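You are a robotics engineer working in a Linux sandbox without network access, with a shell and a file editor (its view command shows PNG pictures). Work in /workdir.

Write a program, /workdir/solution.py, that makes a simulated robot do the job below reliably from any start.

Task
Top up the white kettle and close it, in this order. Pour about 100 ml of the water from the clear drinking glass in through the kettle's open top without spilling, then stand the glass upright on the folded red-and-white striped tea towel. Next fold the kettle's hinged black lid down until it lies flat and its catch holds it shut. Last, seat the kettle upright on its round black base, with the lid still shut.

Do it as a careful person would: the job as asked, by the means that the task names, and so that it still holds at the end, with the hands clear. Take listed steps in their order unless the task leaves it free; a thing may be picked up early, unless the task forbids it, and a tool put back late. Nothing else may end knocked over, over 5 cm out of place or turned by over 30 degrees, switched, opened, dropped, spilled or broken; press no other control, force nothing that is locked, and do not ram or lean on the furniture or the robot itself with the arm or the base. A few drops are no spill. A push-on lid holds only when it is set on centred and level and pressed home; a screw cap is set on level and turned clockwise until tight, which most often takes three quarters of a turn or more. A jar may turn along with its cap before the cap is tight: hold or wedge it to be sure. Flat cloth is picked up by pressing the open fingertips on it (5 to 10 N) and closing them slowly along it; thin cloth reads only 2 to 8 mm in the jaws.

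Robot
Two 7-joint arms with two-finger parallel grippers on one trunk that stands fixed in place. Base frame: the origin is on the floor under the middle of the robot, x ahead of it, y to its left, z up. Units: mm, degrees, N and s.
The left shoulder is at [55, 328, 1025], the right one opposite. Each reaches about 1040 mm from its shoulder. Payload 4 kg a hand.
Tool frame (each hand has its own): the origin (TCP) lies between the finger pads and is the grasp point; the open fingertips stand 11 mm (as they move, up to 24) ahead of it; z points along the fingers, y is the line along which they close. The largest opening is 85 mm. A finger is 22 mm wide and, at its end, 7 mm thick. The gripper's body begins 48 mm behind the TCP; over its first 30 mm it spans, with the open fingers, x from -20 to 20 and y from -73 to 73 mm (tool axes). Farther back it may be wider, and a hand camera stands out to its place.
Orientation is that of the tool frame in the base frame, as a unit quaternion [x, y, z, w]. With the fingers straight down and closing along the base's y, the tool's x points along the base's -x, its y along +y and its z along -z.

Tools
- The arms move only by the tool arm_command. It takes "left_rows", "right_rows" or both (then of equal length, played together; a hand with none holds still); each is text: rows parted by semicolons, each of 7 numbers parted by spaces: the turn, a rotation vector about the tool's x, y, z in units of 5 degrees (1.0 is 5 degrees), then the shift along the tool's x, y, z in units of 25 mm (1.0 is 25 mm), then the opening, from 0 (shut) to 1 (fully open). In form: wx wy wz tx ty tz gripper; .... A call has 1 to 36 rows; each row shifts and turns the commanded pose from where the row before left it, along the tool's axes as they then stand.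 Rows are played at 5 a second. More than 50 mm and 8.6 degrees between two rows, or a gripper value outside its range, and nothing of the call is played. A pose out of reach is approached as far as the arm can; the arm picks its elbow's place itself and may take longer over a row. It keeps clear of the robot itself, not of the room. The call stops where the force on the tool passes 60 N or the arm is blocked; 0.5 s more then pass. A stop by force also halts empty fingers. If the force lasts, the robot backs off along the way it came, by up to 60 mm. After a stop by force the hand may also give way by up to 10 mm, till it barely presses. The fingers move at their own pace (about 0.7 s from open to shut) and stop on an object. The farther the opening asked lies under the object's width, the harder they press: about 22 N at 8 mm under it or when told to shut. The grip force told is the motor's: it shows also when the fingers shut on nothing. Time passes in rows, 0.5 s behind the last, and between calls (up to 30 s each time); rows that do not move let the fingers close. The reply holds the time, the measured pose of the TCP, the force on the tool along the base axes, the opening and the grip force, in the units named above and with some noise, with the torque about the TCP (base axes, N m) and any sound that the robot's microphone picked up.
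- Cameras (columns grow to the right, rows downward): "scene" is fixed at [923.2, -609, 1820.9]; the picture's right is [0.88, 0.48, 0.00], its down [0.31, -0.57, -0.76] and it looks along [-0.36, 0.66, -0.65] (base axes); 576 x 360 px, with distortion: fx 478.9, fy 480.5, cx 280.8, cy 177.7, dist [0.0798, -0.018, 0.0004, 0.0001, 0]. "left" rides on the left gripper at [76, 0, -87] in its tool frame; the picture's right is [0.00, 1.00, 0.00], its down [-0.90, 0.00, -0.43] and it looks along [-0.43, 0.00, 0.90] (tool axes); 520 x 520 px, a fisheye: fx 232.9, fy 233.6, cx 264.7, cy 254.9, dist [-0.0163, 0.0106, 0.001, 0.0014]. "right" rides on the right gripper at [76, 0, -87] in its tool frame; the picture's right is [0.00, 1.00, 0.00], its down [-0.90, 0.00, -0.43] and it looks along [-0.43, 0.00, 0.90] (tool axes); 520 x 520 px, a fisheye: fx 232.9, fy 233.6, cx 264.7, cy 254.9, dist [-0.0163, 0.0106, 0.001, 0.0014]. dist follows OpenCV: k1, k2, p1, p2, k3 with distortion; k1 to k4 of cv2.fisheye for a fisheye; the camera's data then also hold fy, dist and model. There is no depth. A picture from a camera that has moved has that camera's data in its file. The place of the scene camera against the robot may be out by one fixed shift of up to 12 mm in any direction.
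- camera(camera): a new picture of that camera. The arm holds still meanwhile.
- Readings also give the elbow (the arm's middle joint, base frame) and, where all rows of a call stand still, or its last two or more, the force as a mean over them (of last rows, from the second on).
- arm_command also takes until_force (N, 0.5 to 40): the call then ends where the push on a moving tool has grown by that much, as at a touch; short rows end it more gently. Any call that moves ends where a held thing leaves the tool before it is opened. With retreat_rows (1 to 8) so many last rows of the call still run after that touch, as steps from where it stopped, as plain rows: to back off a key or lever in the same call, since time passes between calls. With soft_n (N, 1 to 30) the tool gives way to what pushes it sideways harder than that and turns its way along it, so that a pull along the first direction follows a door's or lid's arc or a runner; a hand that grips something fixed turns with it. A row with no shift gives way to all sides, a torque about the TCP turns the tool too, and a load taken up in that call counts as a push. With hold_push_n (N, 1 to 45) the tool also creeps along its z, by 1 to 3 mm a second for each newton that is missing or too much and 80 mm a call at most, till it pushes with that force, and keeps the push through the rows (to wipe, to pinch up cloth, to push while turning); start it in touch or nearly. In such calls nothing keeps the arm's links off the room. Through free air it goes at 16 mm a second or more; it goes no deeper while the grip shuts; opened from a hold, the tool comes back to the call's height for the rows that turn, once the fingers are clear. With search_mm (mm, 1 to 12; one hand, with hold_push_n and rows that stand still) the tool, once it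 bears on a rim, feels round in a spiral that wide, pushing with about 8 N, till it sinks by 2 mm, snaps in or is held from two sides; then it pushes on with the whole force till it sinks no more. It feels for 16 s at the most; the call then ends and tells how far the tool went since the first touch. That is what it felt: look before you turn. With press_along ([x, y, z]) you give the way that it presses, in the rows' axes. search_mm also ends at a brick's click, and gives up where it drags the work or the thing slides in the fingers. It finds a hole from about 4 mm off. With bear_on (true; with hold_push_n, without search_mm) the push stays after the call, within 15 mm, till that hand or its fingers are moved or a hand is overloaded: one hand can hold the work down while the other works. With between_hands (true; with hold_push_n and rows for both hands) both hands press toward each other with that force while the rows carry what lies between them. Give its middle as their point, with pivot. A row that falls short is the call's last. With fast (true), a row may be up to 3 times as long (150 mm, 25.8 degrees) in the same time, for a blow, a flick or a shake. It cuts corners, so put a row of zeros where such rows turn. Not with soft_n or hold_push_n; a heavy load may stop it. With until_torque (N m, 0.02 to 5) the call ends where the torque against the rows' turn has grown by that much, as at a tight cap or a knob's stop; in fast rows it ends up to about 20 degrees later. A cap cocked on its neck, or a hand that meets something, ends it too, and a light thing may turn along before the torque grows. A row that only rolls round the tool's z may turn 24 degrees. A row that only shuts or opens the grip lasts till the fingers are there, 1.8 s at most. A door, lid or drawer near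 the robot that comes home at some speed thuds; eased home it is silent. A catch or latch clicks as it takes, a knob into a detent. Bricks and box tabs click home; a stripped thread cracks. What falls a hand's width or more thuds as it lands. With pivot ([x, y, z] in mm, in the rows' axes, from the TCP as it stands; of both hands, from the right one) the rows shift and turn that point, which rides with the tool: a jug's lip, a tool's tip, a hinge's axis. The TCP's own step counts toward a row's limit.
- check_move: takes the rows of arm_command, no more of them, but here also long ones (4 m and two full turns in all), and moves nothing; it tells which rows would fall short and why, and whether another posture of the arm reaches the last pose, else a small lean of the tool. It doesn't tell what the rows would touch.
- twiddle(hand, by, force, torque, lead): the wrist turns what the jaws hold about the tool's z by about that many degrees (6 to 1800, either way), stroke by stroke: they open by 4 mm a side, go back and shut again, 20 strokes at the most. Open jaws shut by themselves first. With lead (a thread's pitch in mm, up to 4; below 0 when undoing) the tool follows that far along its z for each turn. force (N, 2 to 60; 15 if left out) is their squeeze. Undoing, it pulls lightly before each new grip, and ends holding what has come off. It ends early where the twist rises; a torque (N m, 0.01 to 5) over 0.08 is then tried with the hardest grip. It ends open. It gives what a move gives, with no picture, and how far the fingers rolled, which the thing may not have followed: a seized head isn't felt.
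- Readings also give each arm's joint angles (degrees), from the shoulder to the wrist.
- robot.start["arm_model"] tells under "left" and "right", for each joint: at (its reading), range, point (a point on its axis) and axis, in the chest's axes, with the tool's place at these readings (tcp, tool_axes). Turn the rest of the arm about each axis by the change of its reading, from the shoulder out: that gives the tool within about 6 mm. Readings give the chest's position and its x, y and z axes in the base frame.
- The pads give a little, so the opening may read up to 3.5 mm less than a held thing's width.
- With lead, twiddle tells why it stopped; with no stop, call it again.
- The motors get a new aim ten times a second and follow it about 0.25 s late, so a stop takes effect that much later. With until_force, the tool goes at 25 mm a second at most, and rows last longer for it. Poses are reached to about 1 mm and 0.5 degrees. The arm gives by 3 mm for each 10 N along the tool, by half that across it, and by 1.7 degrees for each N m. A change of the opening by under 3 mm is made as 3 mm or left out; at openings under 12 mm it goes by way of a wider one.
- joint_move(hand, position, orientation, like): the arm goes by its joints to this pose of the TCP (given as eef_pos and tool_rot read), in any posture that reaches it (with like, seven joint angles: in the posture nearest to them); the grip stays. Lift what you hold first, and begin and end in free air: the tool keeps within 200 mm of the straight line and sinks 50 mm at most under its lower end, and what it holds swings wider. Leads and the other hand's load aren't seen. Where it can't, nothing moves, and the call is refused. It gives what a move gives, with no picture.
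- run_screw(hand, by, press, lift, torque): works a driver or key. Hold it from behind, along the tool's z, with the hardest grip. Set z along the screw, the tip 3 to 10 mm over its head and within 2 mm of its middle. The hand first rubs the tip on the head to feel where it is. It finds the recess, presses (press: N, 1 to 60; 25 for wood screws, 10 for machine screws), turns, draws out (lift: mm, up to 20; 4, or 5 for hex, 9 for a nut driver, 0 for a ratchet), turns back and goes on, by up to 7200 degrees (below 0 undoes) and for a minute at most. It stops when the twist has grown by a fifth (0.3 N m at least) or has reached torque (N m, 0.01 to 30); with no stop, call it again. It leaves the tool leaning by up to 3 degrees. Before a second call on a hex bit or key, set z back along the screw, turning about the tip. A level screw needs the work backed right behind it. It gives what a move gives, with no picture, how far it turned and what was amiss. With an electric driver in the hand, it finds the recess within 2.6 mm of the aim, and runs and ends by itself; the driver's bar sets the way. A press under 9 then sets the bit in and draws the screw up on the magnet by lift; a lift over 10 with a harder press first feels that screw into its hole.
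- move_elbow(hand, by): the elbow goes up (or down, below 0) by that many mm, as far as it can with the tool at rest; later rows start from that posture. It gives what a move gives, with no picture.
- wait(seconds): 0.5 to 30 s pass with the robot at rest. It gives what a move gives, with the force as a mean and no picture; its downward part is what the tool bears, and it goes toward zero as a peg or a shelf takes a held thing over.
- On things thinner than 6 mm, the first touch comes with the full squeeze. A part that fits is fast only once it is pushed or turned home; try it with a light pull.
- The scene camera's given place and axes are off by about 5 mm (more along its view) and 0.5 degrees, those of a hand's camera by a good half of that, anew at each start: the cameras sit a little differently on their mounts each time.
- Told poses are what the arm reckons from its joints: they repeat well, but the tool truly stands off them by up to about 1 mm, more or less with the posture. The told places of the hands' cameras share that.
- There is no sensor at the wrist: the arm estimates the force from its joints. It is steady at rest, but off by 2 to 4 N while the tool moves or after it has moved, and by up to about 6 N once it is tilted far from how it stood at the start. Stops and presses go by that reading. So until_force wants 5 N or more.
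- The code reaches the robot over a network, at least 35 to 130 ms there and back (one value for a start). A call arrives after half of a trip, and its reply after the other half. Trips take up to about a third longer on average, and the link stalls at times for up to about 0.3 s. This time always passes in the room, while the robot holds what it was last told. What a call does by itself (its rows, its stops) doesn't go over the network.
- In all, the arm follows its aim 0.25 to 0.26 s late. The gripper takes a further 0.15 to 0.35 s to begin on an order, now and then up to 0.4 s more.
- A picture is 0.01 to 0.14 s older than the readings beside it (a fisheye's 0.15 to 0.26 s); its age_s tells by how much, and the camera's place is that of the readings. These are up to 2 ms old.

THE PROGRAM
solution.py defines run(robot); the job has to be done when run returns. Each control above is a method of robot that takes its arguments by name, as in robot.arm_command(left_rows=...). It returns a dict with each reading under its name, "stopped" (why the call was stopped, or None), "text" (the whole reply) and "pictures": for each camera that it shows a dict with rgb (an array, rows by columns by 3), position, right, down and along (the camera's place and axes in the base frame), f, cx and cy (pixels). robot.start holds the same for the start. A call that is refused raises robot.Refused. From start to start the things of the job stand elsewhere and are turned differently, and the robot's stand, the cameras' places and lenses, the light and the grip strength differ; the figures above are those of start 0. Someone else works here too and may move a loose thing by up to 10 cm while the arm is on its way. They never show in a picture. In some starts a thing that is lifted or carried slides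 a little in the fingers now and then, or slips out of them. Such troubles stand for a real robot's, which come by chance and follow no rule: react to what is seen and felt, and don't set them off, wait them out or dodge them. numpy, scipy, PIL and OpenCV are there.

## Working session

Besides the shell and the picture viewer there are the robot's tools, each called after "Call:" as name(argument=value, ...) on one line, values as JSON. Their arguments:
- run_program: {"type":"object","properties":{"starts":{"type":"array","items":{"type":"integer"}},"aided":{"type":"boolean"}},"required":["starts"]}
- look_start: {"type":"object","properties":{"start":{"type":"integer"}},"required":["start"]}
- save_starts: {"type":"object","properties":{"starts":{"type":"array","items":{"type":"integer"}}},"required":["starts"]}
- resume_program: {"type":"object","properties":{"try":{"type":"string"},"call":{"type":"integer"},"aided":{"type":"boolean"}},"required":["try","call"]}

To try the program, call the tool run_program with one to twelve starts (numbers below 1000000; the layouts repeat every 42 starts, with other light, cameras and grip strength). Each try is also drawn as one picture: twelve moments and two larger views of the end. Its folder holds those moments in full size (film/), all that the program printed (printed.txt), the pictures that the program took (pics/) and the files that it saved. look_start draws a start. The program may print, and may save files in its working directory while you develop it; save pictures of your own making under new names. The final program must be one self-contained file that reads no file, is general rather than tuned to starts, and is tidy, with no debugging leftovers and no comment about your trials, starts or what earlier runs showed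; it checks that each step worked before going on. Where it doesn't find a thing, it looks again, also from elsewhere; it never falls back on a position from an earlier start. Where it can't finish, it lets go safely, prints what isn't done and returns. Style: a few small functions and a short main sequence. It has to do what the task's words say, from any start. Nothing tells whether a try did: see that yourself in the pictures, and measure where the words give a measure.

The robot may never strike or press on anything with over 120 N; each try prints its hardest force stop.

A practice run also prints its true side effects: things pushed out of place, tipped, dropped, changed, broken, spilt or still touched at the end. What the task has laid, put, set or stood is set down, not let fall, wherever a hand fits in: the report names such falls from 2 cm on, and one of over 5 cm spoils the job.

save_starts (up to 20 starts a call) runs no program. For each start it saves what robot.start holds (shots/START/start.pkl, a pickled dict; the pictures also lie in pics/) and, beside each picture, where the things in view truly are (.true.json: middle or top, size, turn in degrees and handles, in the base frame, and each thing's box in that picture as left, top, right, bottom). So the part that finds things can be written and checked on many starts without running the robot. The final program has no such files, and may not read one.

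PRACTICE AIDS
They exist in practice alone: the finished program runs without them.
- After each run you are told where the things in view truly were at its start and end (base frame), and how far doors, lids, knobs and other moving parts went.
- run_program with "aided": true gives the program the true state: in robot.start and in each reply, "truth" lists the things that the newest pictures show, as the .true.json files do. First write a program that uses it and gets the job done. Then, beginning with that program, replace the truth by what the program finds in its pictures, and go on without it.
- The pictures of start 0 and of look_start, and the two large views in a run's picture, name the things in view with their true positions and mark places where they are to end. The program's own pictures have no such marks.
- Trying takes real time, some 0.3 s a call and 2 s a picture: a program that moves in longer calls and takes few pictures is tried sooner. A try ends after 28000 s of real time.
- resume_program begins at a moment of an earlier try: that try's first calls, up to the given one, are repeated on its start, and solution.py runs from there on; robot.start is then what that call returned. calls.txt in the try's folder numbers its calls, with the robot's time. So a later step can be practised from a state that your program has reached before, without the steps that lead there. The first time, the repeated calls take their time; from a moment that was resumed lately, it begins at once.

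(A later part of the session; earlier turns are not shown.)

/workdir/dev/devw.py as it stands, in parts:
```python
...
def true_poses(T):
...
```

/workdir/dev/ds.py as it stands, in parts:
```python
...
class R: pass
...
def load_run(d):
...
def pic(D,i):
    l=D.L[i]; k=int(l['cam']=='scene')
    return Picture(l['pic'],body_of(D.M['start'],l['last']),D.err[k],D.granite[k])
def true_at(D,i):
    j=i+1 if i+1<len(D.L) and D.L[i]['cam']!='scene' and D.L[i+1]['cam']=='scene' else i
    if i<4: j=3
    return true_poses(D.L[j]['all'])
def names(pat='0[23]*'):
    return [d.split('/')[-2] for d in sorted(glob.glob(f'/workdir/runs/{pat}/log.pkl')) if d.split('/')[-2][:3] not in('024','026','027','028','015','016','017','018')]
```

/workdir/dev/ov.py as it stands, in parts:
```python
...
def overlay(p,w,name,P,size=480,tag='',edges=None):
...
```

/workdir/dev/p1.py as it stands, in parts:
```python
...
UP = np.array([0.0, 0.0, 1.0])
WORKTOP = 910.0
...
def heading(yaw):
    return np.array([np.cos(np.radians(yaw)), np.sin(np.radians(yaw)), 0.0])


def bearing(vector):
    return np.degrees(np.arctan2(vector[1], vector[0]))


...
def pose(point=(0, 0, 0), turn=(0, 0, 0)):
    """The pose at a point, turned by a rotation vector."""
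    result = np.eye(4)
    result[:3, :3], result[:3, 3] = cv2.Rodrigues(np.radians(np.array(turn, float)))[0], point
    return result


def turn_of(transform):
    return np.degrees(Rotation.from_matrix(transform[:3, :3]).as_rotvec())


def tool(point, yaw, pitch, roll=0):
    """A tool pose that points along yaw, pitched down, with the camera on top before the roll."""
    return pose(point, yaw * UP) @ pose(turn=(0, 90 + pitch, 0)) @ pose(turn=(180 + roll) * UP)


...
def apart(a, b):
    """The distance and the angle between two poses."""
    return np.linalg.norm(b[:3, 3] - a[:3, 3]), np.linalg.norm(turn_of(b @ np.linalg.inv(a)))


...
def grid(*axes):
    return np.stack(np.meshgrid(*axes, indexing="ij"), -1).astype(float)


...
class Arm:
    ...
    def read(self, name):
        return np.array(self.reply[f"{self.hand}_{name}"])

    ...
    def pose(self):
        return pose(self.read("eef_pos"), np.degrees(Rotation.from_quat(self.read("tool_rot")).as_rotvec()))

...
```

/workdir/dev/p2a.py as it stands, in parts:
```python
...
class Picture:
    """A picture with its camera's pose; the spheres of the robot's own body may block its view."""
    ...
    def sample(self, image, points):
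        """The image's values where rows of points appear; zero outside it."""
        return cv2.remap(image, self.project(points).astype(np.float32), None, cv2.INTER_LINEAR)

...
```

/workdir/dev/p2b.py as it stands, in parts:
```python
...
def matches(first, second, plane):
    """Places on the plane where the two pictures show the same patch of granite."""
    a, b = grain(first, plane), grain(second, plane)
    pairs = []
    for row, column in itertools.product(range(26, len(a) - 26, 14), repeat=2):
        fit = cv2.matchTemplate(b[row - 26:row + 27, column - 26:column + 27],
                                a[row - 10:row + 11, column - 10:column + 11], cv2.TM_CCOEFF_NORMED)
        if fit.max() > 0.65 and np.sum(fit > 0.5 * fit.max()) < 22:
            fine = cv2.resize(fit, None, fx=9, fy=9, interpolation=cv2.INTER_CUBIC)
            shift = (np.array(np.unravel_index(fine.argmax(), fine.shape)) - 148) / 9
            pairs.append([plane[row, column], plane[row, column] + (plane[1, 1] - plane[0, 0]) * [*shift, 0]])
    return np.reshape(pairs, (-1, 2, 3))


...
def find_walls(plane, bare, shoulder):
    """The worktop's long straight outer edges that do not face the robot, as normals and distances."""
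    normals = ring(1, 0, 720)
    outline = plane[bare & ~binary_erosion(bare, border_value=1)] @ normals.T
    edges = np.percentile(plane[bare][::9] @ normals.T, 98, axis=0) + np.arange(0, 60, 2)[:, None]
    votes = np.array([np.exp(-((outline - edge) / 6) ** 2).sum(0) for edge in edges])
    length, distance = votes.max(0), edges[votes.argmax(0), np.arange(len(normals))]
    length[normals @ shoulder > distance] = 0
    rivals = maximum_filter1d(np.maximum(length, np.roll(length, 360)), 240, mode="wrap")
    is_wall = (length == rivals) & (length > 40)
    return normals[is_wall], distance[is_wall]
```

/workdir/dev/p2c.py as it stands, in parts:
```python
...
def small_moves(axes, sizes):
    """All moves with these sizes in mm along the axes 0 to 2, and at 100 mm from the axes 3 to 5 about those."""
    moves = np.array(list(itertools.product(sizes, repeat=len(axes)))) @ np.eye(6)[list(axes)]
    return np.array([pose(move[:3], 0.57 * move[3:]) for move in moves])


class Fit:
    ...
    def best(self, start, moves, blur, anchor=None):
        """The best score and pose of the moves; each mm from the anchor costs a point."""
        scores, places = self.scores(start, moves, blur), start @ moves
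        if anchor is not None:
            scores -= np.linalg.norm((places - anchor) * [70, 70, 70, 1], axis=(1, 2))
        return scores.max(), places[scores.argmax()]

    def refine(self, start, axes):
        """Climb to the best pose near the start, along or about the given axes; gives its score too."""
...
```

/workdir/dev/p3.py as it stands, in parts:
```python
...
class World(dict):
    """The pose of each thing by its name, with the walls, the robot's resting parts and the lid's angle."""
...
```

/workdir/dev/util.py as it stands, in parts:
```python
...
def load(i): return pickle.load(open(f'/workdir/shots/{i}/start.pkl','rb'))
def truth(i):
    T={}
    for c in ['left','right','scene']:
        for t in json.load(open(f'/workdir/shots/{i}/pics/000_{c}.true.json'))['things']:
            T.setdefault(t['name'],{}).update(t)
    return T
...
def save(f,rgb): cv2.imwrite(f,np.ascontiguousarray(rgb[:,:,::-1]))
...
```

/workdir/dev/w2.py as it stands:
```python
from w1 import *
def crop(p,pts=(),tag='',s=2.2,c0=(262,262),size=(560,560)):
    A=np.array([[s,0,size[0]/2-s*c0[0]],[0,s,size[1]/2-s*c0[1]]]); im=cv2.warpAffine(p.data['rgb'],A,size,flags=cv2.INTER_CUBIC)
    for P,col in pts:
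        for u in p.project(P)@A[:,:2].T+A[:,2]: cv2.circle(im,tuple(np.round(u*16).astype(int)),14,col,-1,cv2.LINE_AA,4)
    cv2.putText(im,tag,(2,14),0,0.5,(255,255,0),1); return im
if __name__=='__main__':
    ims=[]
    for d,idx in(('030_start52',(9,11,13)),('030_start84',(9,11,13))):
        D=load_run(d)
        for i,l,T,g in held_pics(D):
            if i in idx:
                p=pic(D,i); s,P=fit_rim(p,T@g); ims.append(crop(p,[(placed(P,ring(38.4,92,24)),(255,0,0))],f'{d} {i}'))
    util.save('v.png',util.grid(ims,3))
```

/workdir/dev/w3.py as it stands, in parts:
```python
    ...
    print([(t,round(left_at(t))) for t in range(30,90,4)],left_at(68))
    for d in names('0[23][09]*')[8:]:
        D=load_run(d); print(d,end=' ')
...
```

```bash
cd /workdir/dev; cat > k1.py <<'E'
from ds import *
def cases():
    for d in names('0[23][059]*')[10:]:
        D=load_run(d); r=R(); r.start=D.M['start']; arm=Arm(r,D.M['hand']); grip=None; last=None
        for i,l in enumerate(D.L[:-1]):
            if l['cam']=='scene' or not l.get('name') or not l['load'] or l['load'][0]!='kettle': continue
            W=true_at(D,i); arm.reply=l['last']
            if grip is None: grip=l['load'][1]
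            T=arm.pose
            if last is not None and apart(T,last)[0]<3: continue
            last=T
            if apart(T@grip,W['kettle'])[0]>45: continue
            yield D,i,T,grip,W
def about(p,moves): return pose(p)@moves@pose(-np.array(p))
HOOK=(118,0,168)
def hang(f,start,w=0.3):
    sw=about(HOOK,np.array([pose(turn=t) for t in itertools.product(np.arange(-9,9.1,1.5),np.arange(-9,9.1,1.5),(-6,-3,0,3,6))]))
    s,P=f.best(start,sw,3)
    for step in(3,2,1,.5):
        mv=about((50,0,130),small_moves(range(6),[0,step,-step]))
        for _ in range(6):
            (s,P),last=f.best(P,mv,max(.7*step,1)),P
            if np.allclose(P,last): break
    return s,P
if __name__=='__main__':
  for n,(D,i,T,grip,W) in enumerate(cases()):
    if n%2!=int(sys.argv[1]): continue
    w=World(None,None); w.update(W); w.lid_angle=0; pics=[pic(D,i),pic(D,i+1)]; f=Fit(pics,w,'kettle'); t=time.time()
    s,P=hang(f,T@grip); t=time.time()-t; K=W['kettle']; E=np.linalg.inv(T@grip)@K; s0,P0=f.refine(K,range(6))
    print(D.name,i,'z%.0f'%(K[2,3]-910),'dev',E[:3,3].round(),turn_of(E).round(),'| s%.0f'%s,(P-K)[:3,3],turn_of(np.linalg.inv(K)@P),'| s%.0f'%s0,(P0-K)[:3,3],'%.1fs'%t,'!!!'*int(np.linalg.norm((P-K)[:2,3])>4))
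E
(OMP_NUM_THREADS=1 python k1.py 0 > o1.txt & OMP_NUM_THREADS=1 python k1.py 1 > o2.txt; wait); cat o1.txt o2.txt | sort | sed 's/_start/_/; s/  */ /g'
```

```text
025_0 35 z100 dev [-5. -6. 6.] [-1. 3. -1.] | s359 [ 0.8 -0.6 1.8] [ 0.1 -0.7 0.7] | s354 [ 0.8 -1.1 1.9] 1.1s 
025_0 37 z98 dev [-8. -5. 5.] [-1. 4. -3.] | s312 [-0.5 2.2 1.3] [-0.3 -1.1 0.6] | s321 [-0.2 2.2 1.4] 0.9s 
025_0 41 z33 dev [ -9. -11. 3.] [-1. 5. -2.] | s312 [-2.4 1.6 1.2] [ 0.4 -1.4 1. ] | s309 [-2.2 1.5 1.3] 1.0s 
025_0 43 z20 dev [ -9. -15. 7.] [-6. 6. -7.] | s250 [-2.7 0.6 0.5] [ 0.8 -1.3 8.7] | s283 [-1.2 -0.1 0.8] 1.0s 
025_10 27 z104 dev [-3. 5. 5.] [0. 2. 1.] | s333 [ 3.6 -1. 0.8] [ 1.6 0.7 -0.6] | s306 [ 3. -1. 0.6] 0.8s 
025_10 29 z101 dev [-4. 6. 5.] [0. 3. 1.] | s274 [ 3.9 -1.5 0.5] [ 1.4 0.5 -0.9] | s267 [ 3.8 -1. 0.9] 0.8s !!!
025_10 33 z31 dev [-5. 8. 5.] [ 1. 3. -0.] | s297 [ 3.3 -1.3 0.6] [ 1.3 0. -0.5] | s293 [ 3. -0.9 0.5] 0.6s 
025_10 35 z23 dev [-6. 9. 6.] [ 1. 4. -0.] | s299 [ 4.3 -0.9 0.9] [ 1.5 0.7 -0.4] | s295 [ 4.2 -0.7 1. ] 0.9s !!!
025_35 27 z103 dev [-2. 3. 1.] [-1. 2. 1.] | s310 [4.7 2. 1.5] [1.4 1.1 0. ] | s295 [3.9 1.1 1. ] 0.9s !!!
025_35 29 z101 dev [-4. -0. 3.] [-2. 3. 2.] | s288 [ 4.7 -0.5 0.4] [ 1.3 0.6 -0.7] | s280 [ 4.4 -1.3 -0. ] 0.6s !!!
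025_35 33 z29 dev [ -4. -17. 3.] [-4. 3. 8.] | s175 [10.7 4.5 1. ] [ 3. 2.2 -8. ] | s264 [ 4. -1.4 1.2] 0.7s !!!
025_35 35 z23 dev [ -4. -29. 5.] [-6. 4. 11.] | s177 [16.8 7.7 2.4] [ 4.5 3.1 -8.4] | s266 [ 7.6 -0.8 1.2] 0.6s !!!
029_42 35 z99 dev [ -2. -12. 3.] [-3. 1. 6.] | s306 [ 2.8 1.1 -0.3] [1.4 1.3 0.1] | s297 [2.4 1.3 0.2] 0.5s 
029_42 37 z101 dev [ -1. -24. 3.] [-4. 2. 10.] | s239 [ 2.7 -1.1 -1.9] [ 0.9 -0.1 -1. ] | s235 [ 2.5 0. -0.6] 0.9s 
029_42 41 z30 dev [ -0. -31. 3.] [-5. 2. 12.] | s227 [-0.3 -2.3 -2.2] [ 0.1 -0.2 -0.7] | s222 [-0.4 -1.9 -1.7] 0.6s 
029_42 43 z22 dev [ 2. -34. 4.] [-5. 1. 14.] | s97 [ 31.2 -41. -13.4] [ 11.2 -11.4 -4.1] | s219 [ 0.5 -0.1 -2. ] 0.6s !!!
029_47 39 z103 dev [-4. -9. 4.] [-3. 2. 4.] | s327 [ 0.5 -0.9 1.4] [ 0.4 0.4 -0.1] | s322 [ 0.2 -0.6 1.3] 0.9s 
029_47 41 z101 dev [ -2. -23. 4.] [-5. 2. 9.] | s290 [2.9 5.8 3.5] [ 0.9 2. -0.1] | s277 [4. 6.7 3.5] 0.8s !!!
029_47 45 z33 dev [ -1. -33. 5.] [-6. 2. 12.] | s322 [ 4.6 -0.2 2. ] [ 2. 0.4 -1.4] | s311 [ 4.6 -0.7 1.8] 0.8s !!!
029_47 47 z16 dev [ 0. -38. 5.] [-6. 2. 14.] | s85 [ 45.4 -27.3 -2.9] [ 13.8 -3.7 -11.7] | s261 [3.4 2.1 2.9] 0.8s !!!
029_50 61 z101 dev [-4. 13. 4.] [ 2. 2. -6.] | s237 [-0.2 0.9 1.1] [-0.3 -0.4 0.4] | s239 [0.2 1.5 0.9] 0.6s 
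029_50 63 z101 dev [-3. 17. 3.] [ 3. 2. -7.] | s287 [-1.7 -7.1 2.6] [ 0.2 0.6 -2.8] | s284 [-1.5 -5.6 2.1] 0.6s !!!
029_50 67 z29 dev [-4. 29. 4.] [ 7. 3. -9.] | s296 [0.8 1.1 1.5] [-0.9 -0. 0.5] | s288 [0.5 1. 1.7] 0.6s 
029_50 69 z24 dev [-2. 36. 4.] [ 8. 3. -11.] | s284 [0.3 1.8 1.5] [-1. -0.3 0. ] | s280 [0.1 1.3 1.8] 0.8s 
029_55 33 z95 dev [ -3. -13. 2.] [-2. 2. 6.] | s289 [ 6.6 -1. 3.8] [ 0.9 1.7 -0.1] | s300 [ 6.7 -1.5 3.3] 0.7s !!!
029_55 35 z102 dev [ -2. -22. 2.] [-4. 2. 9.] | s239 [10.3 6.7 5.6] [1.5 3.8 0.5] | s216 [8.8 0.7 3.9] 0.7s !!!
029_55 39 z32 dev [ 1. -34. 3.] [-6. 1. 12.] | s291 [10.1 -2.3 2.8] [ 3. 1.6 -0.5] | s245 [ 2.9 -4.3 -0.3] 0.9s !!!
029_55 41 z17 dev [ 2. -39. 3.] [-6. 1. 14.] | s68 [ 42.7 -43.7 -1.5] [16.2 -7.5 -4.4] | s235 [ 2.1 -2.7 -0.5] 0.9s !!!
029_66 31 z101 dev [ -5. -13. 3.] [-3. 2. 6.] | s331 [ 1.3 -3.8 -1.5] [ 4. -2.7 5.2] | s249 [ 1.1 -1.6 1.8] 2.0s 
029_66 33 z101 dev [ -2. -24. 3.] [-4. 1. 10.] | s336 [5.4 4.7 2. ] [1.6 1.9 0.7] | s320 [5.5 3.8 2.1] 1.3s !!!
029_66 37 z31 dev [ 1. -33. 3.] [-6. 1. 12.] | s377 [6.7 4. 3. ] [2.1 1.7 1.1] | s368 [6.4 4. 2.9] 0.9s !!!
029_66 39 z18 dev [ 2. -37. 4.] [-5. 2. 14.] | s345 [4.7 4.7 2.8] [1. 1.8 1.1] | s336 [3.9 3.4 2.7] 1.2s !!!
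029_73 39 z103 dev [ -4. -13. 3.] [-3. 2. 6.] | s308 [9.8 5.4 6.3] [ 1.2 4.4 -0.3] | s284 [7. 3. 5.] 0.6s !!!
029_73 41 z102 dev [ -2. -24. 4.] [-4. 2. 10.] | s261 [11.9 8. 2.8] [ 2.9 2.3 -0.2] | s254 [ 1.3 -0.7 -1.5] 1.0s !!!
029_73 45 z30 dev [ -0. -33. 4.] [-6. 2. 13.] | s250 [ 3.7 -1.7 -0.9] [ 0.3 -0.2 -2.6] | s224 [ 2.7 -1.6 -1.1] 0.8s !!!
029_73 47 z16 dev [ 1. -36. 4.] [-6. 2. 14.] | s103 [ 44. -49.1 -9.7] [ 13.5 -13. -7.2] | s231 [1.3 0.8 0.5] 0.9s !!!
029_77 39 z99 dev [-6. 14. 4.] [ 2. 3. -6.] | s276 [-3.1 -0.8 2.4] [-0.5 -0.2 -0.4] | s270 [-3.2 -1.3 2.2] 0.5s 
029_77 41 z100 dev [-7. 17. 3.] [ 6. 4. -4.] | s295 [ -4.7 -10.6 5.4] [ 0.6 0.7 -4.6] | s283 [-2.1 -2.6 3.2] 0.5s !!!
030_119 39 z101 dev [ -5. -10. 4.] [-1. 3. -2.] | s308 [2.2 2.6 0.4] [-0.9 -0.4 0.5] | s300 [1. 1.8 0.5] 0.9s 
030_119 41 z103 dev [-7. 6. 4.] [ 2. 4. -6.] | s257 [ 8.3 8.8 -1.4] [-2.8 -0.7 2.3] | s232 [ 7.4 6.2 -0.8] 0.7s !!!
030_119 45 z34 dev [-7. -8. 4.] [ 1. 4. -1.] | s304 [1.6 2.2 1.1] [-0.8 -0.1 0.3] | s296 [0.8 2.1 0.9] 0.6s 
030_119 49 z29 dev [-7. -7. 3.] [ 1. 4. -3.] | s197 [-1.8 -6.7 1.4] [0.4 0.7 8.3] | s289 [0.8 1.4 1. ] 0.5s !!!
030_119 51 z21 dev [-10. -7. 5.] [-2. 6. -4.] | s322 [0.7 0.5 0. ] [-0.1 -0.1 -0. ] | s320 [1.1 0.3 0.1] 0.6s 
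030_119 53 z24 dev [-10. -4. 4.] [-1. 6. -5.] | s309 [2.4 2.8 0.1] [-1. 0. 0.9] | s302 [1.9 2.4 0.1] 0.8s 
030_119 57 z25 dev [-8. -7. 3.] [-2. 5. -5.] | s296 [1. 0.6 0.2] [-0. -0.1 0.2] | s293 [0.3 1.1 0. ] 0.9s 
030_119 59 z22 dev [-8. -9. 4.] [-3. 5. -5.] | s274 [ 3.6 2.6 -0.5] [-0.2 -0.7 4.2] | s306 [1.1 1. 0. ] 0.4s !!!
030_51 35 z101 dev [ -4. -11. 4.] [-2. 2. -2.] | s323 [-0.5 -1.6 1.4] [ 0. -0.1 -0.1] | s320 [-0.7 -1.4 1. ] 0.9s 
030_51 37 z101 dev [ -6. -18. 4.] [-3. 3. 0.] | s350 [-2.6 -0.7 1.2] [-0.1 -0.8 -0.1] | s347 [-2.9 -0.6 0.9] 0.6s 
030_51 41 z32 dev [ -6. -14. 5.] [-2. 3. -1.] | s378 [-1.3 0.9 0.1] [-0.6 -0.9 0.5] | s387 [-1. 0.5 0.5] 0.9s 
030_51 45 z24 dev [-7. -8. 3.] [-1. 4. -2.] | s380 [-2. 0.5 0.7] [-0.3 -1. -0.2] | s376 [-0.6 -0. 0.9] 0.8s 
030_51 49 z28 dev [-11. -15. 5.] [0. 6. 2.] | s391 [-0.5 0. 0.4] [-0.3 -0.2 0.4] | s390 [0. 0. 0.5] 0.9s 
030_51 53 z31 dev [-10. -12. 6.] [0. 6. 1.] | s389 [-1.2 -1.4 0.1] [ 0. -0. -0.1] | s391 [-0.9 -1.3 0. ] 0.9s 
030_51 55 z22 dev [-11. -7. 6.] [ 1. 6. -1.] | s356 [-1. -1. 0.2] [-0.3 -0.2 0.1] | s354 [-0.8 -0.6 0. ] 0.7s 
030_51 57 z30 dev [-11. -10. 6.] [ 1. 6. -0.] | s386 [-1.4 -0.7 -0.7] [-0.4 -0.5 -0. ] | s382 [-1.2 -0.9 -0.5] 0.6s 
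030_51 63 z21 dev [-10. -5. 6.] [ 2. 6. -2.] | s377 [-0.8 -0.9 -0.2] [-0.5 -0.1 0.1] | s376 [-0.5 -1. 0. ] 0.9s 
030_51 65 z29 dev [-12. -10. 6.] [ 1. 7. -0.] | s359 [-2.5 -0.9 0.2] [ 0.1 -0.5 0.2] | s360 [-2.2 -1.2 0.5] 0.6s 
030_51 71 z21 dev [-12. -6. 6.] [ 1. 7. -1.] | s382 [-1.6 0.7 0.2] [-0.5 -1. 0.1] | s374 [-0.7 0.1 0.5] 0.7s 
030_51 73 z30 dev [-12. -9. 6.] [ 1. 7. -0.] | s367 [-1.9 -0.1 0.2] [-0.5 -0.6 0.1] | s361 [-1.4 -0.6 0.5] 0.5s 
030_51 79 z22 dev [-11. -5. 5.] [ 1. 7. -2.] | s376 [-1.4 0.1 0.4] [-0.4 -0.5 1. ] | s381 [-1.1 -0.2 0.5] 0.9s 
030_52 27 z102 dev [-4. 8. 3.] [0. 3. 2.] | s260 [ 1.2 -7.4 1.7] [ 1.6 -0.2 -4.1] | s278 [ 4.4 -1.3 2.5] 0.6s !!!
030_52 29 z101 dev [-5. 10. 4.] [1. 3. 2.] | s234 [ 4.6 -0.3 2.1] [ 0.1 -0.8 -0.4] | s187 [ 2. -5.7 0.4] 1.1s !!!
030_52 33 z32 dev [-4. 12. 4.] [1. 2. 1.] | s258 [5. 0.1 1.7] [ 0.4 -0. 0.2] | s251 [5.2 0.5 2.2] 1.0s !!!
030_52 37 z32 dev [-3. 8. 4.] [1. 2. 3.] | s280 [5.8 0.2 1.6] [ 0. -0.3 -0.8] | s276 [5.5 0.2 2. ] 0.9s !!!
030_52 39 z23 dev [-4. 9. 4.] [1. 3. 2.] | s265 [4. 0.2 2.2] [ 0.1 -0.4 0. ] | s255 [3.1 0.4 2.1] 1.0s 
030_64 27 z103 dev [ -6. -10. 6.] [-1. 3. -2.] | s305 [ 3.2 -1. 2. ] [-0.6 -0.3 1.2] | s304 [ 3.1 -1.6 2.1] 0.6s 
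030_64 29 z101 dev [ -7. -15. 5.] [-2. 4. -1.] | s338 [-1.1 -0.8 2.7] [-0.1 -0.4 1. ] | s334 [-1. -0.5 2.5] 0.5s 
030_64 33 z26 dev [ -5. -18. 2.] [0. 3. 3.] | s349 [-1.8 -1. 1.8] [ 0.2 -0.5 1.1] | s339 [-1.5 -0.9 2.1] 0.7s 
030_64 37 z32 dev [ -5. -14. 2.] [1. 3. 2.] | s349 [-0.9 -1.1 1.8] [ 0.3 -0.5 0.8] | s355 [-0. -0.5 1.5] 0.7s 
030_64 39 z21 dev [-10. -10. 6.] [4. 6. 3.] | s336 [0.6 0.3 1.9] [-0.2 -0.3 2.8] | s331 [0.1 1.1 1.4] 0.7s 
030_64 45 z23 dev [-10. -7. 5.] [5. 5. 3.] | s343 [-1.2 0.3 1.4] [-0.5 -0.5 0.1] | s331 [-0.9 0.6 1.5] 0.8s 
030_64 47 z23 dev [-9. -4. 5.] [5. 5. 2.] | s337 [-0.7 1.7 1.2] [-1. -0.5 0.4] | s331 [-0.9 1.1 1.6] 0.7s 
030_64 49 z36 dev [-9. -5. 5.] [6. 5. 2.] | s342 [-1.2 1.4 1.4] [-0.9 -0.6 0.5] | s341 [-0.4 1.1 1.7] 0.8s 
030_64 55 z23 dev [-10. 2. 6.] [ 6. 5. -0.] | s349 [-0.4 0.4 1.4] [-0.5 -0.2 0.2] | s345 [0. 0.5 1.5] 0.7s 
030_64 57 z31 dev [-9. -0. 5.] [6. 5. 0.] | s355 [-0.2 0.8 1.8] [-0.4 -0.3 0.5] | s346 [-0.5 0.5 2. ] 0.6s 
030_64 63 z23 dev [-11. 3. 7.] [ 6. 6. -0.] | s347 [-1.6 0.2 1.1] [-0.4 -0.6 0.2] | s351 [-1.5 0.7 0.9] 0.8s 
030_64 65 z30 dev [-9. 1. 6.] [ 6. 5. -1.] | s353 [-0.3 -0.3 2. ] [-0.3 -0.1 0.9] | s356 [-0.5 0.1 1.5] 0.9s 
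030_64 71 z22 dev [-9. 2. 6.] [ 6. 5. -0.] | s360 [-0.4 -0.9 2.4] [-0.2 -0.6 -0. ] | s350 [-0.3 -0.5 2.1] 0.8s 
030_76 39 z102 dev [-4. -9. 3.] [-1. 2. -3.] | s299 [3.3 0.1 1.6] [-0.6 -0.4 0.4] | s301 [3.1 0.4 1.5] 0.7s 
030_76 41 z100 dev [ -4. -13. 3.] [-2. 3. -1.] | s313 [0.6 2.4 1.5] [-0.6 -0.6 0.5] | s312 [1. 1.9 1.4] 0.5s 
030_76 45 z32 dev [ -5. -13. 2.] [-2. 3. -1.] | s332 [-0.3 1.8 1.6] [-0.4 -0.5 0.4] | s335 [0.2 1.4 1.5] 0.6s 
030_76 51 z15 dev [ -5. -13. 2.] [-2. 3. -1.] | s334 [0.2 1.9 2.5] [-0.2 -0.3 0.3] | s331 [-0. 1.8 2.5] 0.5s 
030_83 43 z97 dev [-5. 6. 3.] [0. 3. 3.] | s1336 [ 1.8 1.1 39.6] [-0.1 -0.2 -0.3] | s1291 [ 2.1 1.4 37.1] 5.2s 
030_84 39 z102 dev [ -5. -10. 3.] [-1. 3. -2.] | s280 [ 4.8 -2.4 2. ] [-1.1 0.6 0.2] | s272 [ 5.1 -2.2 1.6] 0.7s !!!
030_84 41 z93 dev [ -7. -15. 4.] [-1. 4. 0.] | s354 [ 4.8 4.8 -0.2] [-1.8 -0.7 0.9] | s347 [ 5.1 4.1 -0.2] 0.7s !!!
030_84 45 z33 dev [ -9. -14. 4.] [-0. 5. 0.] | s326 [ 0.9 3.4 -0.9] [-1.2 -0.8 -0.2] | s321 [ 0.6 3.1 -0.6] 0.8s 
030_84 49 z30 dev [ -9. -11. 4.] [ 0. 6. -1.] | s329 [ 0.9 3.2 -0.5] [-1.2 -0.8 -0.4] | s332 [ 0.4 2.8 -0.5] 0.7s 
030_84 51 z23 dev [-9. -7. 4.] [ 1. 5. -2.] | s338 [2.4 3.8 0.2] [-1.7 -0.6 -0. ] | s335 [ 2.2 3.7 -0.1] 0.7s !!!
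030_84 53 z28 dev [-8. -9. 3.] [ 1. 5. -2.] | s365 [ 2.4 3.1 -0.2] [-1.3 -0.4 0.3] | s355 [ 2.1 3. -0. ] 0.6s 
030_84 57 z31 dev [-8. -8. 3.] [ 1. 5. -2.] | s358 [1.9 2.7 1. ] [-1.3 -0.2 0.2] | s347 [1.7 2.7 0.5] 0.8s 
030_84 59 z24 dev [ -9. -11. 4.] [ 0. 5. -0.] | s255 [-4.5 -9.6 4.9] [ 0.6 -1.5 -0.7] | s351 [ 0.5 2.5 -0.5] 0.7s !!!
030_84 61 z30 dev [-9. -8. 3.] [ 1. 5. -2.] | s362 [ 1.2 3.2 -0. ] [-1.2 -0.7 0.1] | s354 [ 1.7 2.7 -0. ] 0.5s 
030_84 67 z24 dev [ -9. -10. 4.] [ 0. 5. -1.] | s354 [ 0.2 3. -0.3] [-0.8 -1. -0.3] | s339 [ 1.3 3.1 -0. ] 0.9s 
030_84 69 z30 dev [-8. -8. 3.] [ 1. 5. -2.] | s363 [1.2 3.2 0.4] [-1.1 -0.7 0.1] | s352 [1.7 3.3 0.5] 0.7s 
030_84 75 z22 dev [-7. -8. 3.] [ 1. 5. -2.] | s251 [ -2.4 -17.1 9. ] [ 0.9 0.8 -0.2] | s339 [2.7 2.2 1. ] 0.4s !!!
030_92 43 z99 dev [-7. -5. 3.] [-1. 4. -5.] | s318 [-1.1 2. 2.2] [-0.6 -0.9 0.4] | s312 [-1.2 1.3 2.3] 0.6s 
030_92 45 z102 dev [-6. -8. 3.] [-2. 4. -5.] | s305 [-0.6 0.8 2.3] [-0.8 -0.1 0.6] | s300 [-1. 0.3 2.4] 0.5s 
030_92 49 z29 dev [ -6. -10. 2.] [-1. 4. -3.] | s321 [0.2 1.6 3. ] [-1.4 -0. 0.2] | s308 [-0.6 1.5 2.9] 0.5s 
030_92 53 z22 dev [-5. 8. 3.] [ 0. 4. -10.] | s308 [-1. 1.7 2.6] [-1.1 -0.3 0.5] | s303 [-0.7 1.4 2.5] 0.6s 
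030_92 55 z23 dev [-3. 22. 4.] [ 2. 4. -14.] | s190 [-1.6 0.4 -4. ] [ 0.9 -0.8 12. ] | s286 [-0.2 0.5 3. ] 0.6s 
030_92 61 z21 dev [-0. 38. 8.] [ 6. 5. -18.] | s201 [ 1.4 1.8 -5. ] [-0.5 -0.7 14.5] | s260 [1.8 1.2 2.8] 0.6s 
030_92 73 z21 dev [-2. 40. 9.] [ 6. 6. -18.] | s211 [-2.1 1.4 -5.4] [ 0.7 -1.1 15.1] | s265 [1.5 1.6 2.8] 0.7s 
```

```bash
cd /workdir/dev; cat > k2.py <<'E'
from k1 import *
class WFit(Fit):
    def __init__(s,pics,w,name,ws): s.parts=[(Fit([p],w,name),k) for p,k in zip(pics,ws)]
    def scores(s,*a): return sum(k*f.scores(*a) for f,k in s.parts)
def climb(f,P,steps=(3,2,1,.5)):
    for step in steps:
        mv=about((50,0,130),small_moves(range(6),[0,step,-step]))
        for _ in range(6):
            (s,P),last=f.best(P,mv,max(.7*step,1)),P
            if np.allclose(P,last): break
    return s,P
if __name__=='__main__':
  out=[]
  for n,(D,i,T,grip,W) in enumerate(cases()):
    K=W['kettle']
    if n%2!=int(sys.argv[1]) or K[2,3]>960: continue
    w=World(None,None); w.update(W); w.lid_angle=0; pics=[pic(D,i),pic(D,i+1)]; row=[]
    for ws in((1,1),(1,3),(1,8),(.02,1)):
        s,P=climb(WFit(pics,w,'kettle',ws),K,(2,1,.5)); row.append((P-K)[:3,3])
    s,B=Fit(pics,w,'base').refine(W['base'],(0,1)); row.append((B-W['base'])[:3,3])
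    out.append((D.name,i,np.array(row)))
  pickle.dump(out,open(f'k{sys.argv[1]}.pkl','wb'))
E
(OMP_NUM_THREADS=1 python k2.py 0 & OMP_NUM_THREADS=1 python k2.py 1; wait); python - <<'E'
import pickle,numpy as np
np.set_printoptions(precision=1,suppress=True,linewidth=200)
o=pickle.load(open('k0.pkl','rb'))+pickle.load(open('k1.pkl','rb'))
for d in sorted({x[0] for x in o}):
    r=np.array([x[2] for x in o if x[0]==d]); print(d,len(r),*[r[:,k].mean(0) for k in range(5)])
r=np.array([x[2] for x in o]); wt=np.array([1/sum(y[0]==x[0] for y in o) for x in o])
for k in range(4):
    a=np.linalg.norm(r[:,k,:2],axis=1); e=np.linalg.norm((r[:,k]-r[:,4])[:,:2],axis=1); print(k,'abs %.1f %.1f rel %.1f %.1f'%(np.average(a,weights=wt),a.max(),np.average(e,weights=wt),e.max()))
E
```

```text
025_start0 2 [-1.7  0.8  1.3] [-2.3  1.   0.3] [-2.   1.8  0.1] [-2.1 -0.1 -1. ] [1.  0.5 0. ]
025_start10 2 [ 4.1 -1.2  0.8] [ 4.8 -1.5  0.5] [ 4.  -2.   0.6] [-8.2 -8.4 13.4] [ 0.2 -0.2  0. ]
025_start35 2 [ 6.5 -1.   1.2] [ 7.3 -0.3  1.2] [ 7.7 -0.3  1.2] [ 6.8 -1.3  1.4] [ 2.  -0.8  0. ]
029_start42 2 [ 0.1 -1.2 -2. ] [ 0.4 -1.2 -1.9] [ 0.4 -0.8 -2. ] [ 1.2 -3.  -0.1] [ 0.2 -0.8  0. ]
029_start47 2 [4.5 1.2 2.4] [4.9 1.7 2.5] [4.9 2.1 2.5] [4.4 2.4 2.3] [-1.   0.5  0. ]
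029_start50 2 [0.2 1.  1.9] [-0.6  0.8  1.3] [-2.7  1.3 -2.1] [-2.9  1.2 -2.3] [0. 0. 0.]
029_start55 2 [ 6.3 -2.1  1.1] [ 4.7 -2.1 -1. ] [ 5.7 -1.5 -0.4] [ 0.  -9.2  6.4] [ 2.8 -3.   0. ]
029_start66 2 [5.8 4.2 2.8] [ 2.1 -2.   4.6] [ 1.1 -3.1  1.3] [ 0.8 -5.3  4.3] [-1.5 -0.5  0. ]
029_start73 2 [ 2.4 -0.4 -0.2] [4.8 0.8 0.1] [6.1 1.4 0.1] [ 4.8 -1.1  2.1] [ 0.8 -0.5  0. ]
030_start119 6 [1.5 1.6 0.4] [1.9 1.2 0.4] [1.9 0.6 0.2] [-1.5 -4.5  1.6] [ 1.6 -0.1  0. ]
030_start51 11 [-1.2 -0.3  0.3] [-1.9 -0.5 -0.1] [-1.7 -1.6 -0.2] [-1.8 -7.   0.7] [-0.5 -2.6  0. ]
030_start52 3 [4.9 0.3 2. ] [10.3  3.2  5.7] [15.2  7.6  8.6] [9.2 3.3 8.4] [ 2.5 -2.   0. ]
030_start64 11 [-0.8  0.1  1.6] [-1.  -0.1  1.7] [-1.3 -0.3  1.8] [-1.2 -0.4  2.1] [1.  0.1 0. ]
030_start76 2 [-0.3  2.   1.8] [-0.6  2.3  1.3] [-0.8  2.3  1.1] [-1.7 -2.7  2.5] [ 0.8 -1.5  0. ]
030_start84 10 [ 1.4  3.2 -0.1] [ 0.7  3.4 -0.5] [-0.1 -0.2 -0.1] [-0.7 -5.4  1.1] [ 0.3 -1.6  0. ]
030_start92 5 [0.8 1.2 2.9] [0.2 1.1 2.4] [-0.4  0.7  1.4] [-3.5 -3.4  1.2] [ 0.7 -0.3  0. ]
0 abs 3.4 10.6 rel 3.5 11.6
1 abs 4.0 22.5 rel 4.1 21.8
2 abs 4.7 29.1 rel 4.8 27.8
3 abs 6.1 36.9 rel 5.8 35.7
```

```bash
cd /workdir/dev; cat > k3.py <<'E'
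from k2 import *
from ov import overlay
ims=[]
for D,i,T,grip,W in cases():
    if (D.name[4:],i) in(('start35',33),('start52',37),('start66',37)):
        w=World(None,None); w.update(W); w.lid_angle=0; pics=[pic(D,i),pic(D,i+1)]; K=W['kettle']; s,P=climb(Fit(pics,w,'kettle'),K,(2,1,.5))
        ims+=[overlay(p,w,'kettle',Q,420,tag=f'{D.name} {t}') for p in pics for Q,t in((K,'true'),(P,'fit'))]
util.save('v.png',util.grid(ims,4))
E
python k3.py
```

```text
(no output)
```

View /workdir/dev/v.png

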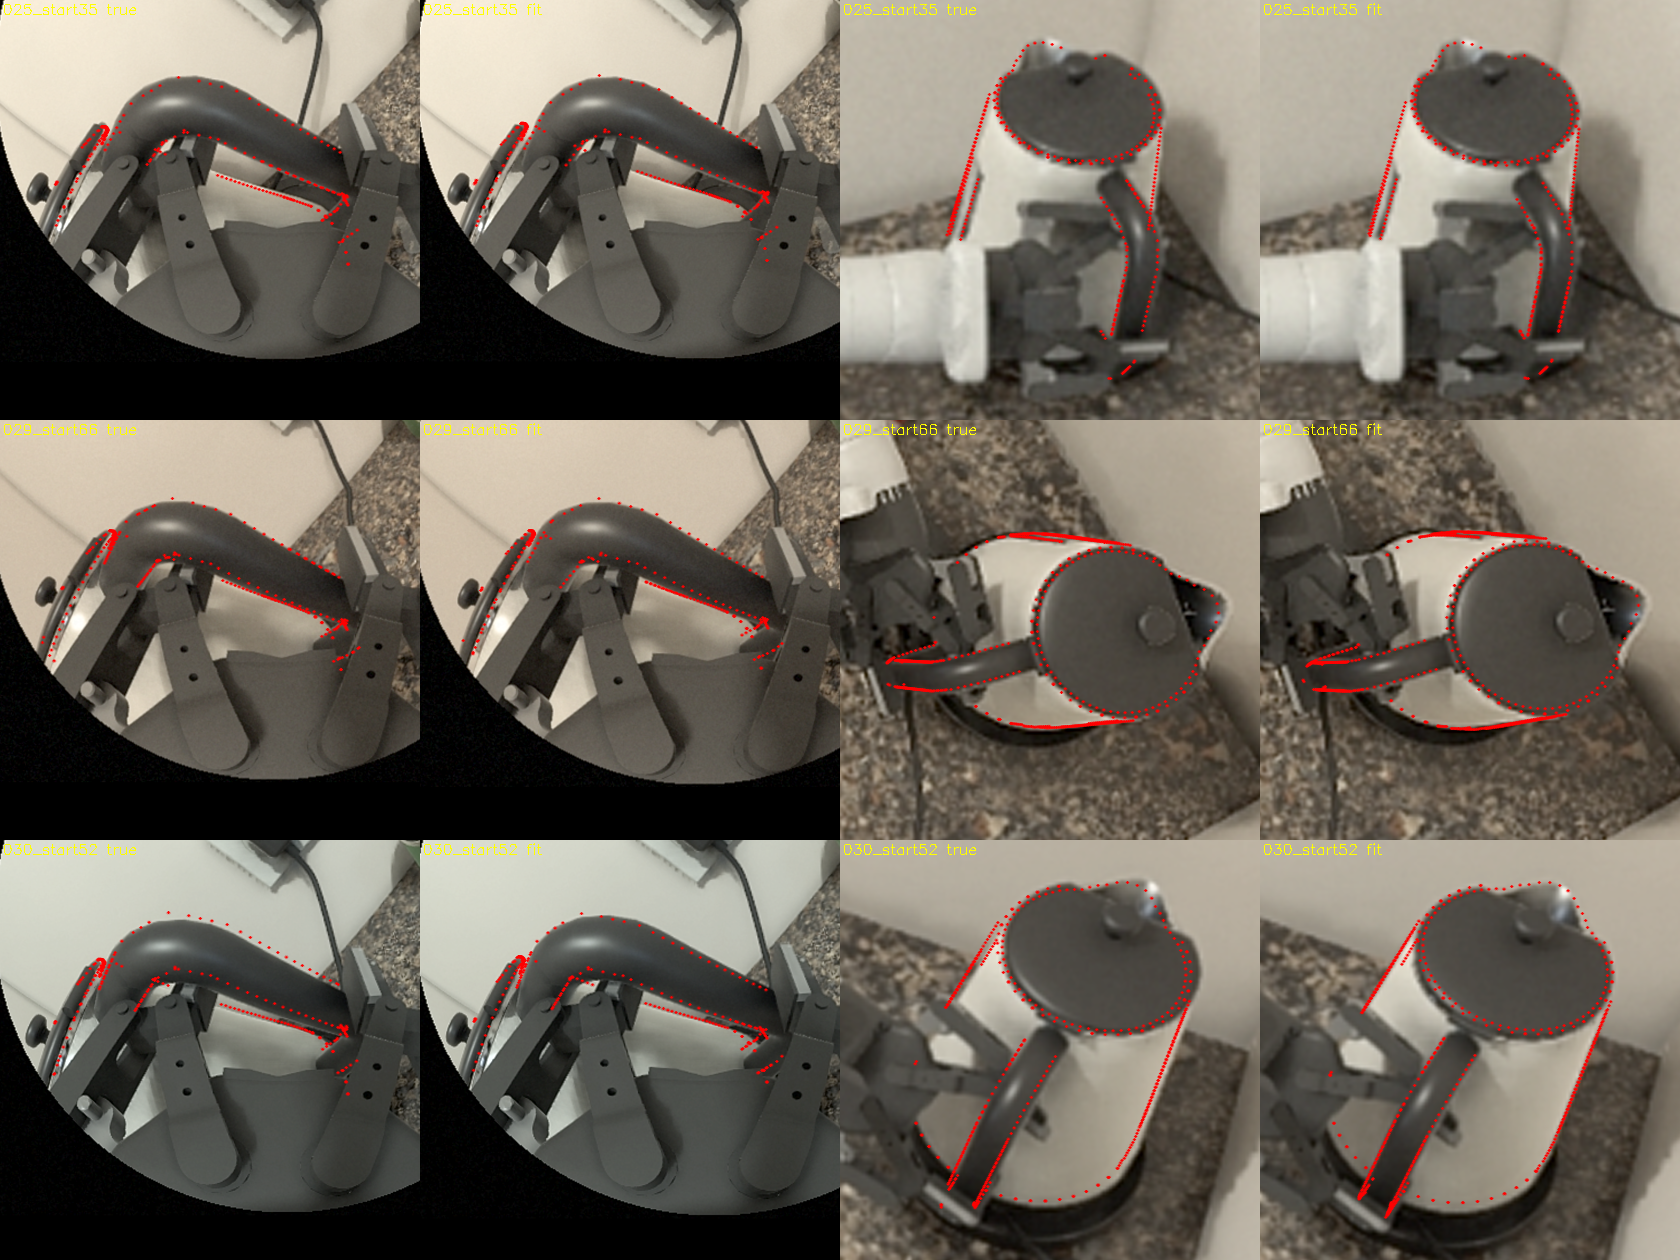

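```bash
cd /workdir/dev
python - <<'E'
s=open('p2b.py').read()
s='''
def worktop_middle(scene):
    """The middle of the granite around the reddest patch, which is the towel."""
    plane = grid(np.arange(0, 1300, 5), np.arange(-1200, 1200, 5), [WORKTOP])[:, :, 0]
    _, redness, blueness, speckle = np.moveaxis(scene.sample(scene.traits, plane), -1, 0)
    granite = cv2.blur(speckle, (11, 11)) > 0.45
    red = cv2.blur(redness + np.minimum(blueness, 0), (21, 21)) * (cv2.blur(1.0 * granite, (61, 61)) > 0.15)
    towel = plane.reshape(-1, 3)[red.argmax()]
    return plane[granite & (np.linalg.norm(plane - towel, axis=2) < 550)].mean(0)


def overview(arm, middle):
    """Three tool poses high over the worktop that look at it from different sides."""
    yaw, distance = bearing(middle - arm.shoulder), np.hypot(*(middle - arm.shoulder)[:2])
    point = middle - 150 * heading(yaw) + 400 * UP
    pitch = np.interp(distance, [550, 770], [68, 45])
    return [tool(point + 80 * side * heading(yaw + 90), yaw + 10 * side, pitch, -40 * side) for side in (0, -1, 1)]

'''+s
a=s.index('    rivals = maximum_filter1d'); 
s=s[:a]+'''    corner = np.argmax(length + np.roll(length, 180))
    walls = [wall for wall in (corner, corner - 180) if length[wall] > 40]
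    return normals[walls], distance[walls]
'''
s=s.replace("The worktop's long straight outer edges that do not face the robot, as normals and distances.","The worktop's two long edges that meet at a right angle away from the robot, as normals and distances.")
open('p2b.py','w').write(s)
E
cat > s2.py <<'E'
from ds import *
src=open('p2b.py').read().replace("return plane[granite &","return towel,plane[granite &"); exec(src)
for i in range(60):
    s=util.load(i); W=true_poses(util.truth(i)); tw,m=worktop_middle(Picture(s['pictures']['scene'])); c=np.mean([W[k][:3,3] for k in('kettle','glass','towel','base') if k in W],0)
    print('%d:%.0f(%.0f,%.0f|%.0f,%.0f)'%(i,np.linalg.norm(tw-W['towel'][:3,3]) if 'towel' in W else -1,*m[:2],*(m-c)[:2]),end=' ')
print()
for d in names():
    D=load_run(d); r=R(); r.start=D.M['start']; n,dist=find_walls(D.plane,D.bare,Arm(r,D.M['hand']).shoulder); F=true_poses(D.L[-1]['all'])
    print(d[2:].replace('start',''),np.array([bearing(x) for x in n]),*[(dist-n@F[k][:3,3]).round() for k in('bottle',) if k in F],end=' | ')
E
python s2.py
```

```text
0:33(726,170|-6,22) 1:17(724,178|-37,10) 2:21(422,624|18,-15) 3:17(741,145|-12,5) 4:4(757,149|6,64) 5:14(783,197|-4,-26) 6:18(789,237|49,4) 7:6(727,204|-19,29) 8:52(776,184|-15,-37) 9:64(737,281|10,78) 10:38(666,-422|13,6) 11:21(718,124|-19,11) 12:39(723,208|8,26) 13:23(747,215|-7,86) 14:26(721,256|6,36) 15:51(491,596|61,-28) 16:25(736,208|-7,-47) 17:25(610,-429|-32,-8) 18:26(764,166|31,11) 19:28(728,231|-12,10) 20:27(733,223|43,50) 21:28(768,244|-26,46) 22:17(442,563|-42,-8) 23:41(758,175|94,59) 24:26(794,181|5,-33) 25:39(739,211|14,77) 26:44(619,-482|-13,-17) 27:26(713,192|-115,36) 28:21(751,146|13,-9) 29:54(828,205|13,-20) 30:13(721,198|-1,-6) 31:25(700,241|-75,-9) 32:19(737,183|-23,-29) 33:23(756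,193|-19,11) 34:27(733,198|-29,20) 35:34(704,286|-49,69) 36:61(642,-476|27,-52) 37:61(736,278|13,97) 38:22(786,182|0,45) 39:71(773,200|52,42) 40:40(747,213|22,11) 41:13(731,231|-11,-23) 42:13(733,155|2,8) 43:33(735,216|-26,48) 44:58(386,593|-18,-46) 45:12(748,125|-5,-16) 46:11(732,143|-18,57) 47:25(789,206|2,-17) 48:16(750,231|11,-2) 49:22(723,170|-23,-5) 50:66(782,201|62,14) 51:26(730,282|3,78) 52:28(647,-398|-7,29) 53:31(740,156|2,43) 54:49(712,214|-4,32) 55:44(750,217|-5,88) 56:37(723,240|9,20) 57:45(472,599|42,-26) 58:40(765,221|23,-33) 59:40(643,-344|1,78) 
0_0 [90.  0.] [551.  97.] | 0_1 [90.5  0.5] [550.  97.] | 0_2 [135.5  45.5] | 0_3 [90.  0.] [551. 100.] | 0_4 [90.5  0.5] [553.  99.] | 0_5 [90.5  0.5] [552.  98.] | 0_6 [90.  0.] [552.  95.] | 0_7 [90.  0.] [549.  94.] | 0_8 [90.5  0.5] [551.  99.] | 0_9 [90.  0.] [552.  97.] | 1_12 [90.  0.] | 1_15 [135.  45.] [550.  92.] | 1_18 [90.5  0.5] | 1_7 [90.  0.] [549.  96.] | 2_0 [90.  0.] [551.  99.] | 2_12 [90.  0.] | 2_15 [135.  45.] [552.  94.] | 2_21 [90.  0.] [549.  99.] | 2_3 [90.  0.] [551. 100.] | 2_8 [90.5  0.5] [551.  99.] | 3_12 [90.  0.] [555. 101.] | 3_13 [90.5  0.5] [556. 106.] | 3_6 [90.  0.] [551.  96.] | 3_8 [90.  0.] [548.  99.] | 5_0 [90.  0.] [551.  99.] | 5_10 [ 45.5 -44.5] [556.  97.] | 5_11 [90.  0.] [553. 102.] | 5_13 [90.5  0.5] [554. 106.] | 5_31 [90.  0.] [554.  97.] | 5_35 [90.5  0.5] [552. 101.] | 5_6 [90.  0.] [552.  96.] | 5_8 [90.  0.] [548.  97.] | 9_42 [90.  0.] [549.  95.] | 9_47 [90.  0.] [554.  99.] | 9_50 [90.5  0.5] [552.  96.] | 9_53 [90.  0.] [548. 101.] | 9_55 [90.5  0.5] [552. 105.] | 9_66 [90.  0.] [553.  99.] | 9_73 [90.  0.] [553.  98.] | 9_77 [90.  0.] [553.  99.] | 0_119 [90.  0.] [550.  98.] | 0_51 [90.  0.] [548.  97.] | 0_52 [45.] [556.] | 0_64 [135.  45.] [556.  93.]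 | 0_76 [90.5  0.5] [553. 100.] | 0_83 [90.5  0.5] [560. 103.] | 0_84 [90.  0.] [548.  98.] | 0_92 [90.  0.] [551.  99.] | 
```

```bash
cd /workdir/dev; cat > s3.py <<'E'
from ds import *
src=open('p2b.py').read().replace("return normals[walls], distance[walls]","return length[[corner,corner-180,(corner+180)%720,corner-360]],distance[[corner,corner-180]]"); exec(src)
ims=[]
for d in names('0[23][09]*')[9:]:
    D=load_run(d); r=R(); r.start=D.M['start']; l,dist=find_walls(D.plane,D.bare,Arm(r,D.M['hand']).shoulder); print(d,l.round(),dist.round(),end=' | ')
    if d[-2:] in('52','83','55'): ims+=[np.dstack([D.bare*255]*3).astype(np.uint8)[::-1,::-1]//3+pic(D,0).sample(D.L[0]['pic']['rgb'],D.plane)[::-1,::-1]//3*2]
util.save('v.png',np.hstack(ims))
E
python s3.py
```

```text
020_start9 [146. 234.   0.  37.] [ 533. 1105.] | 029_start42 [136. 178.   0.   9.] [ 480. 1103.] | 029_start47 [149. 161.   0.  28.] [ 485. 1157.] | 029_start50 [149. 213.   0.  26.] [ 473. 1153.] | 029_start53 [134. 226.   0.  39.] [ 479. 1109.] | 029_start55 [109. 146.   0.   9.] [ 474. 1112.] | 029_start66 [110. 205.   0.  27.] [ 484. 1157.] | 029_start73 [142. 191.   0.  39.] [ 534. 1106.] | 029_start77 [131. 233.   0.  55.] [ 534. 1107.] | 030_start119 [147. 121.   0.  46.] [ 531. 1106.] | 030_start51 [141. 231.   0.  27.] [ 529. 1105.] | 030_start52 [157.  32.   0.  10.] [ 487. 1104.] | 030_start64 [143.  88.   0.  19.] [ 437. 1101.] | 030_start76 [177. 178.   0.  38.] [ 476. 1108.] | 030_start83 [119. 153.   0.  27.] [ 532. 1111.] | 030_start84 [163. 154.   0.  27.] [ 479. 1106.] | 030_start92 [138. 152.   0.  38.] [ 482. 1157.] | 
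```

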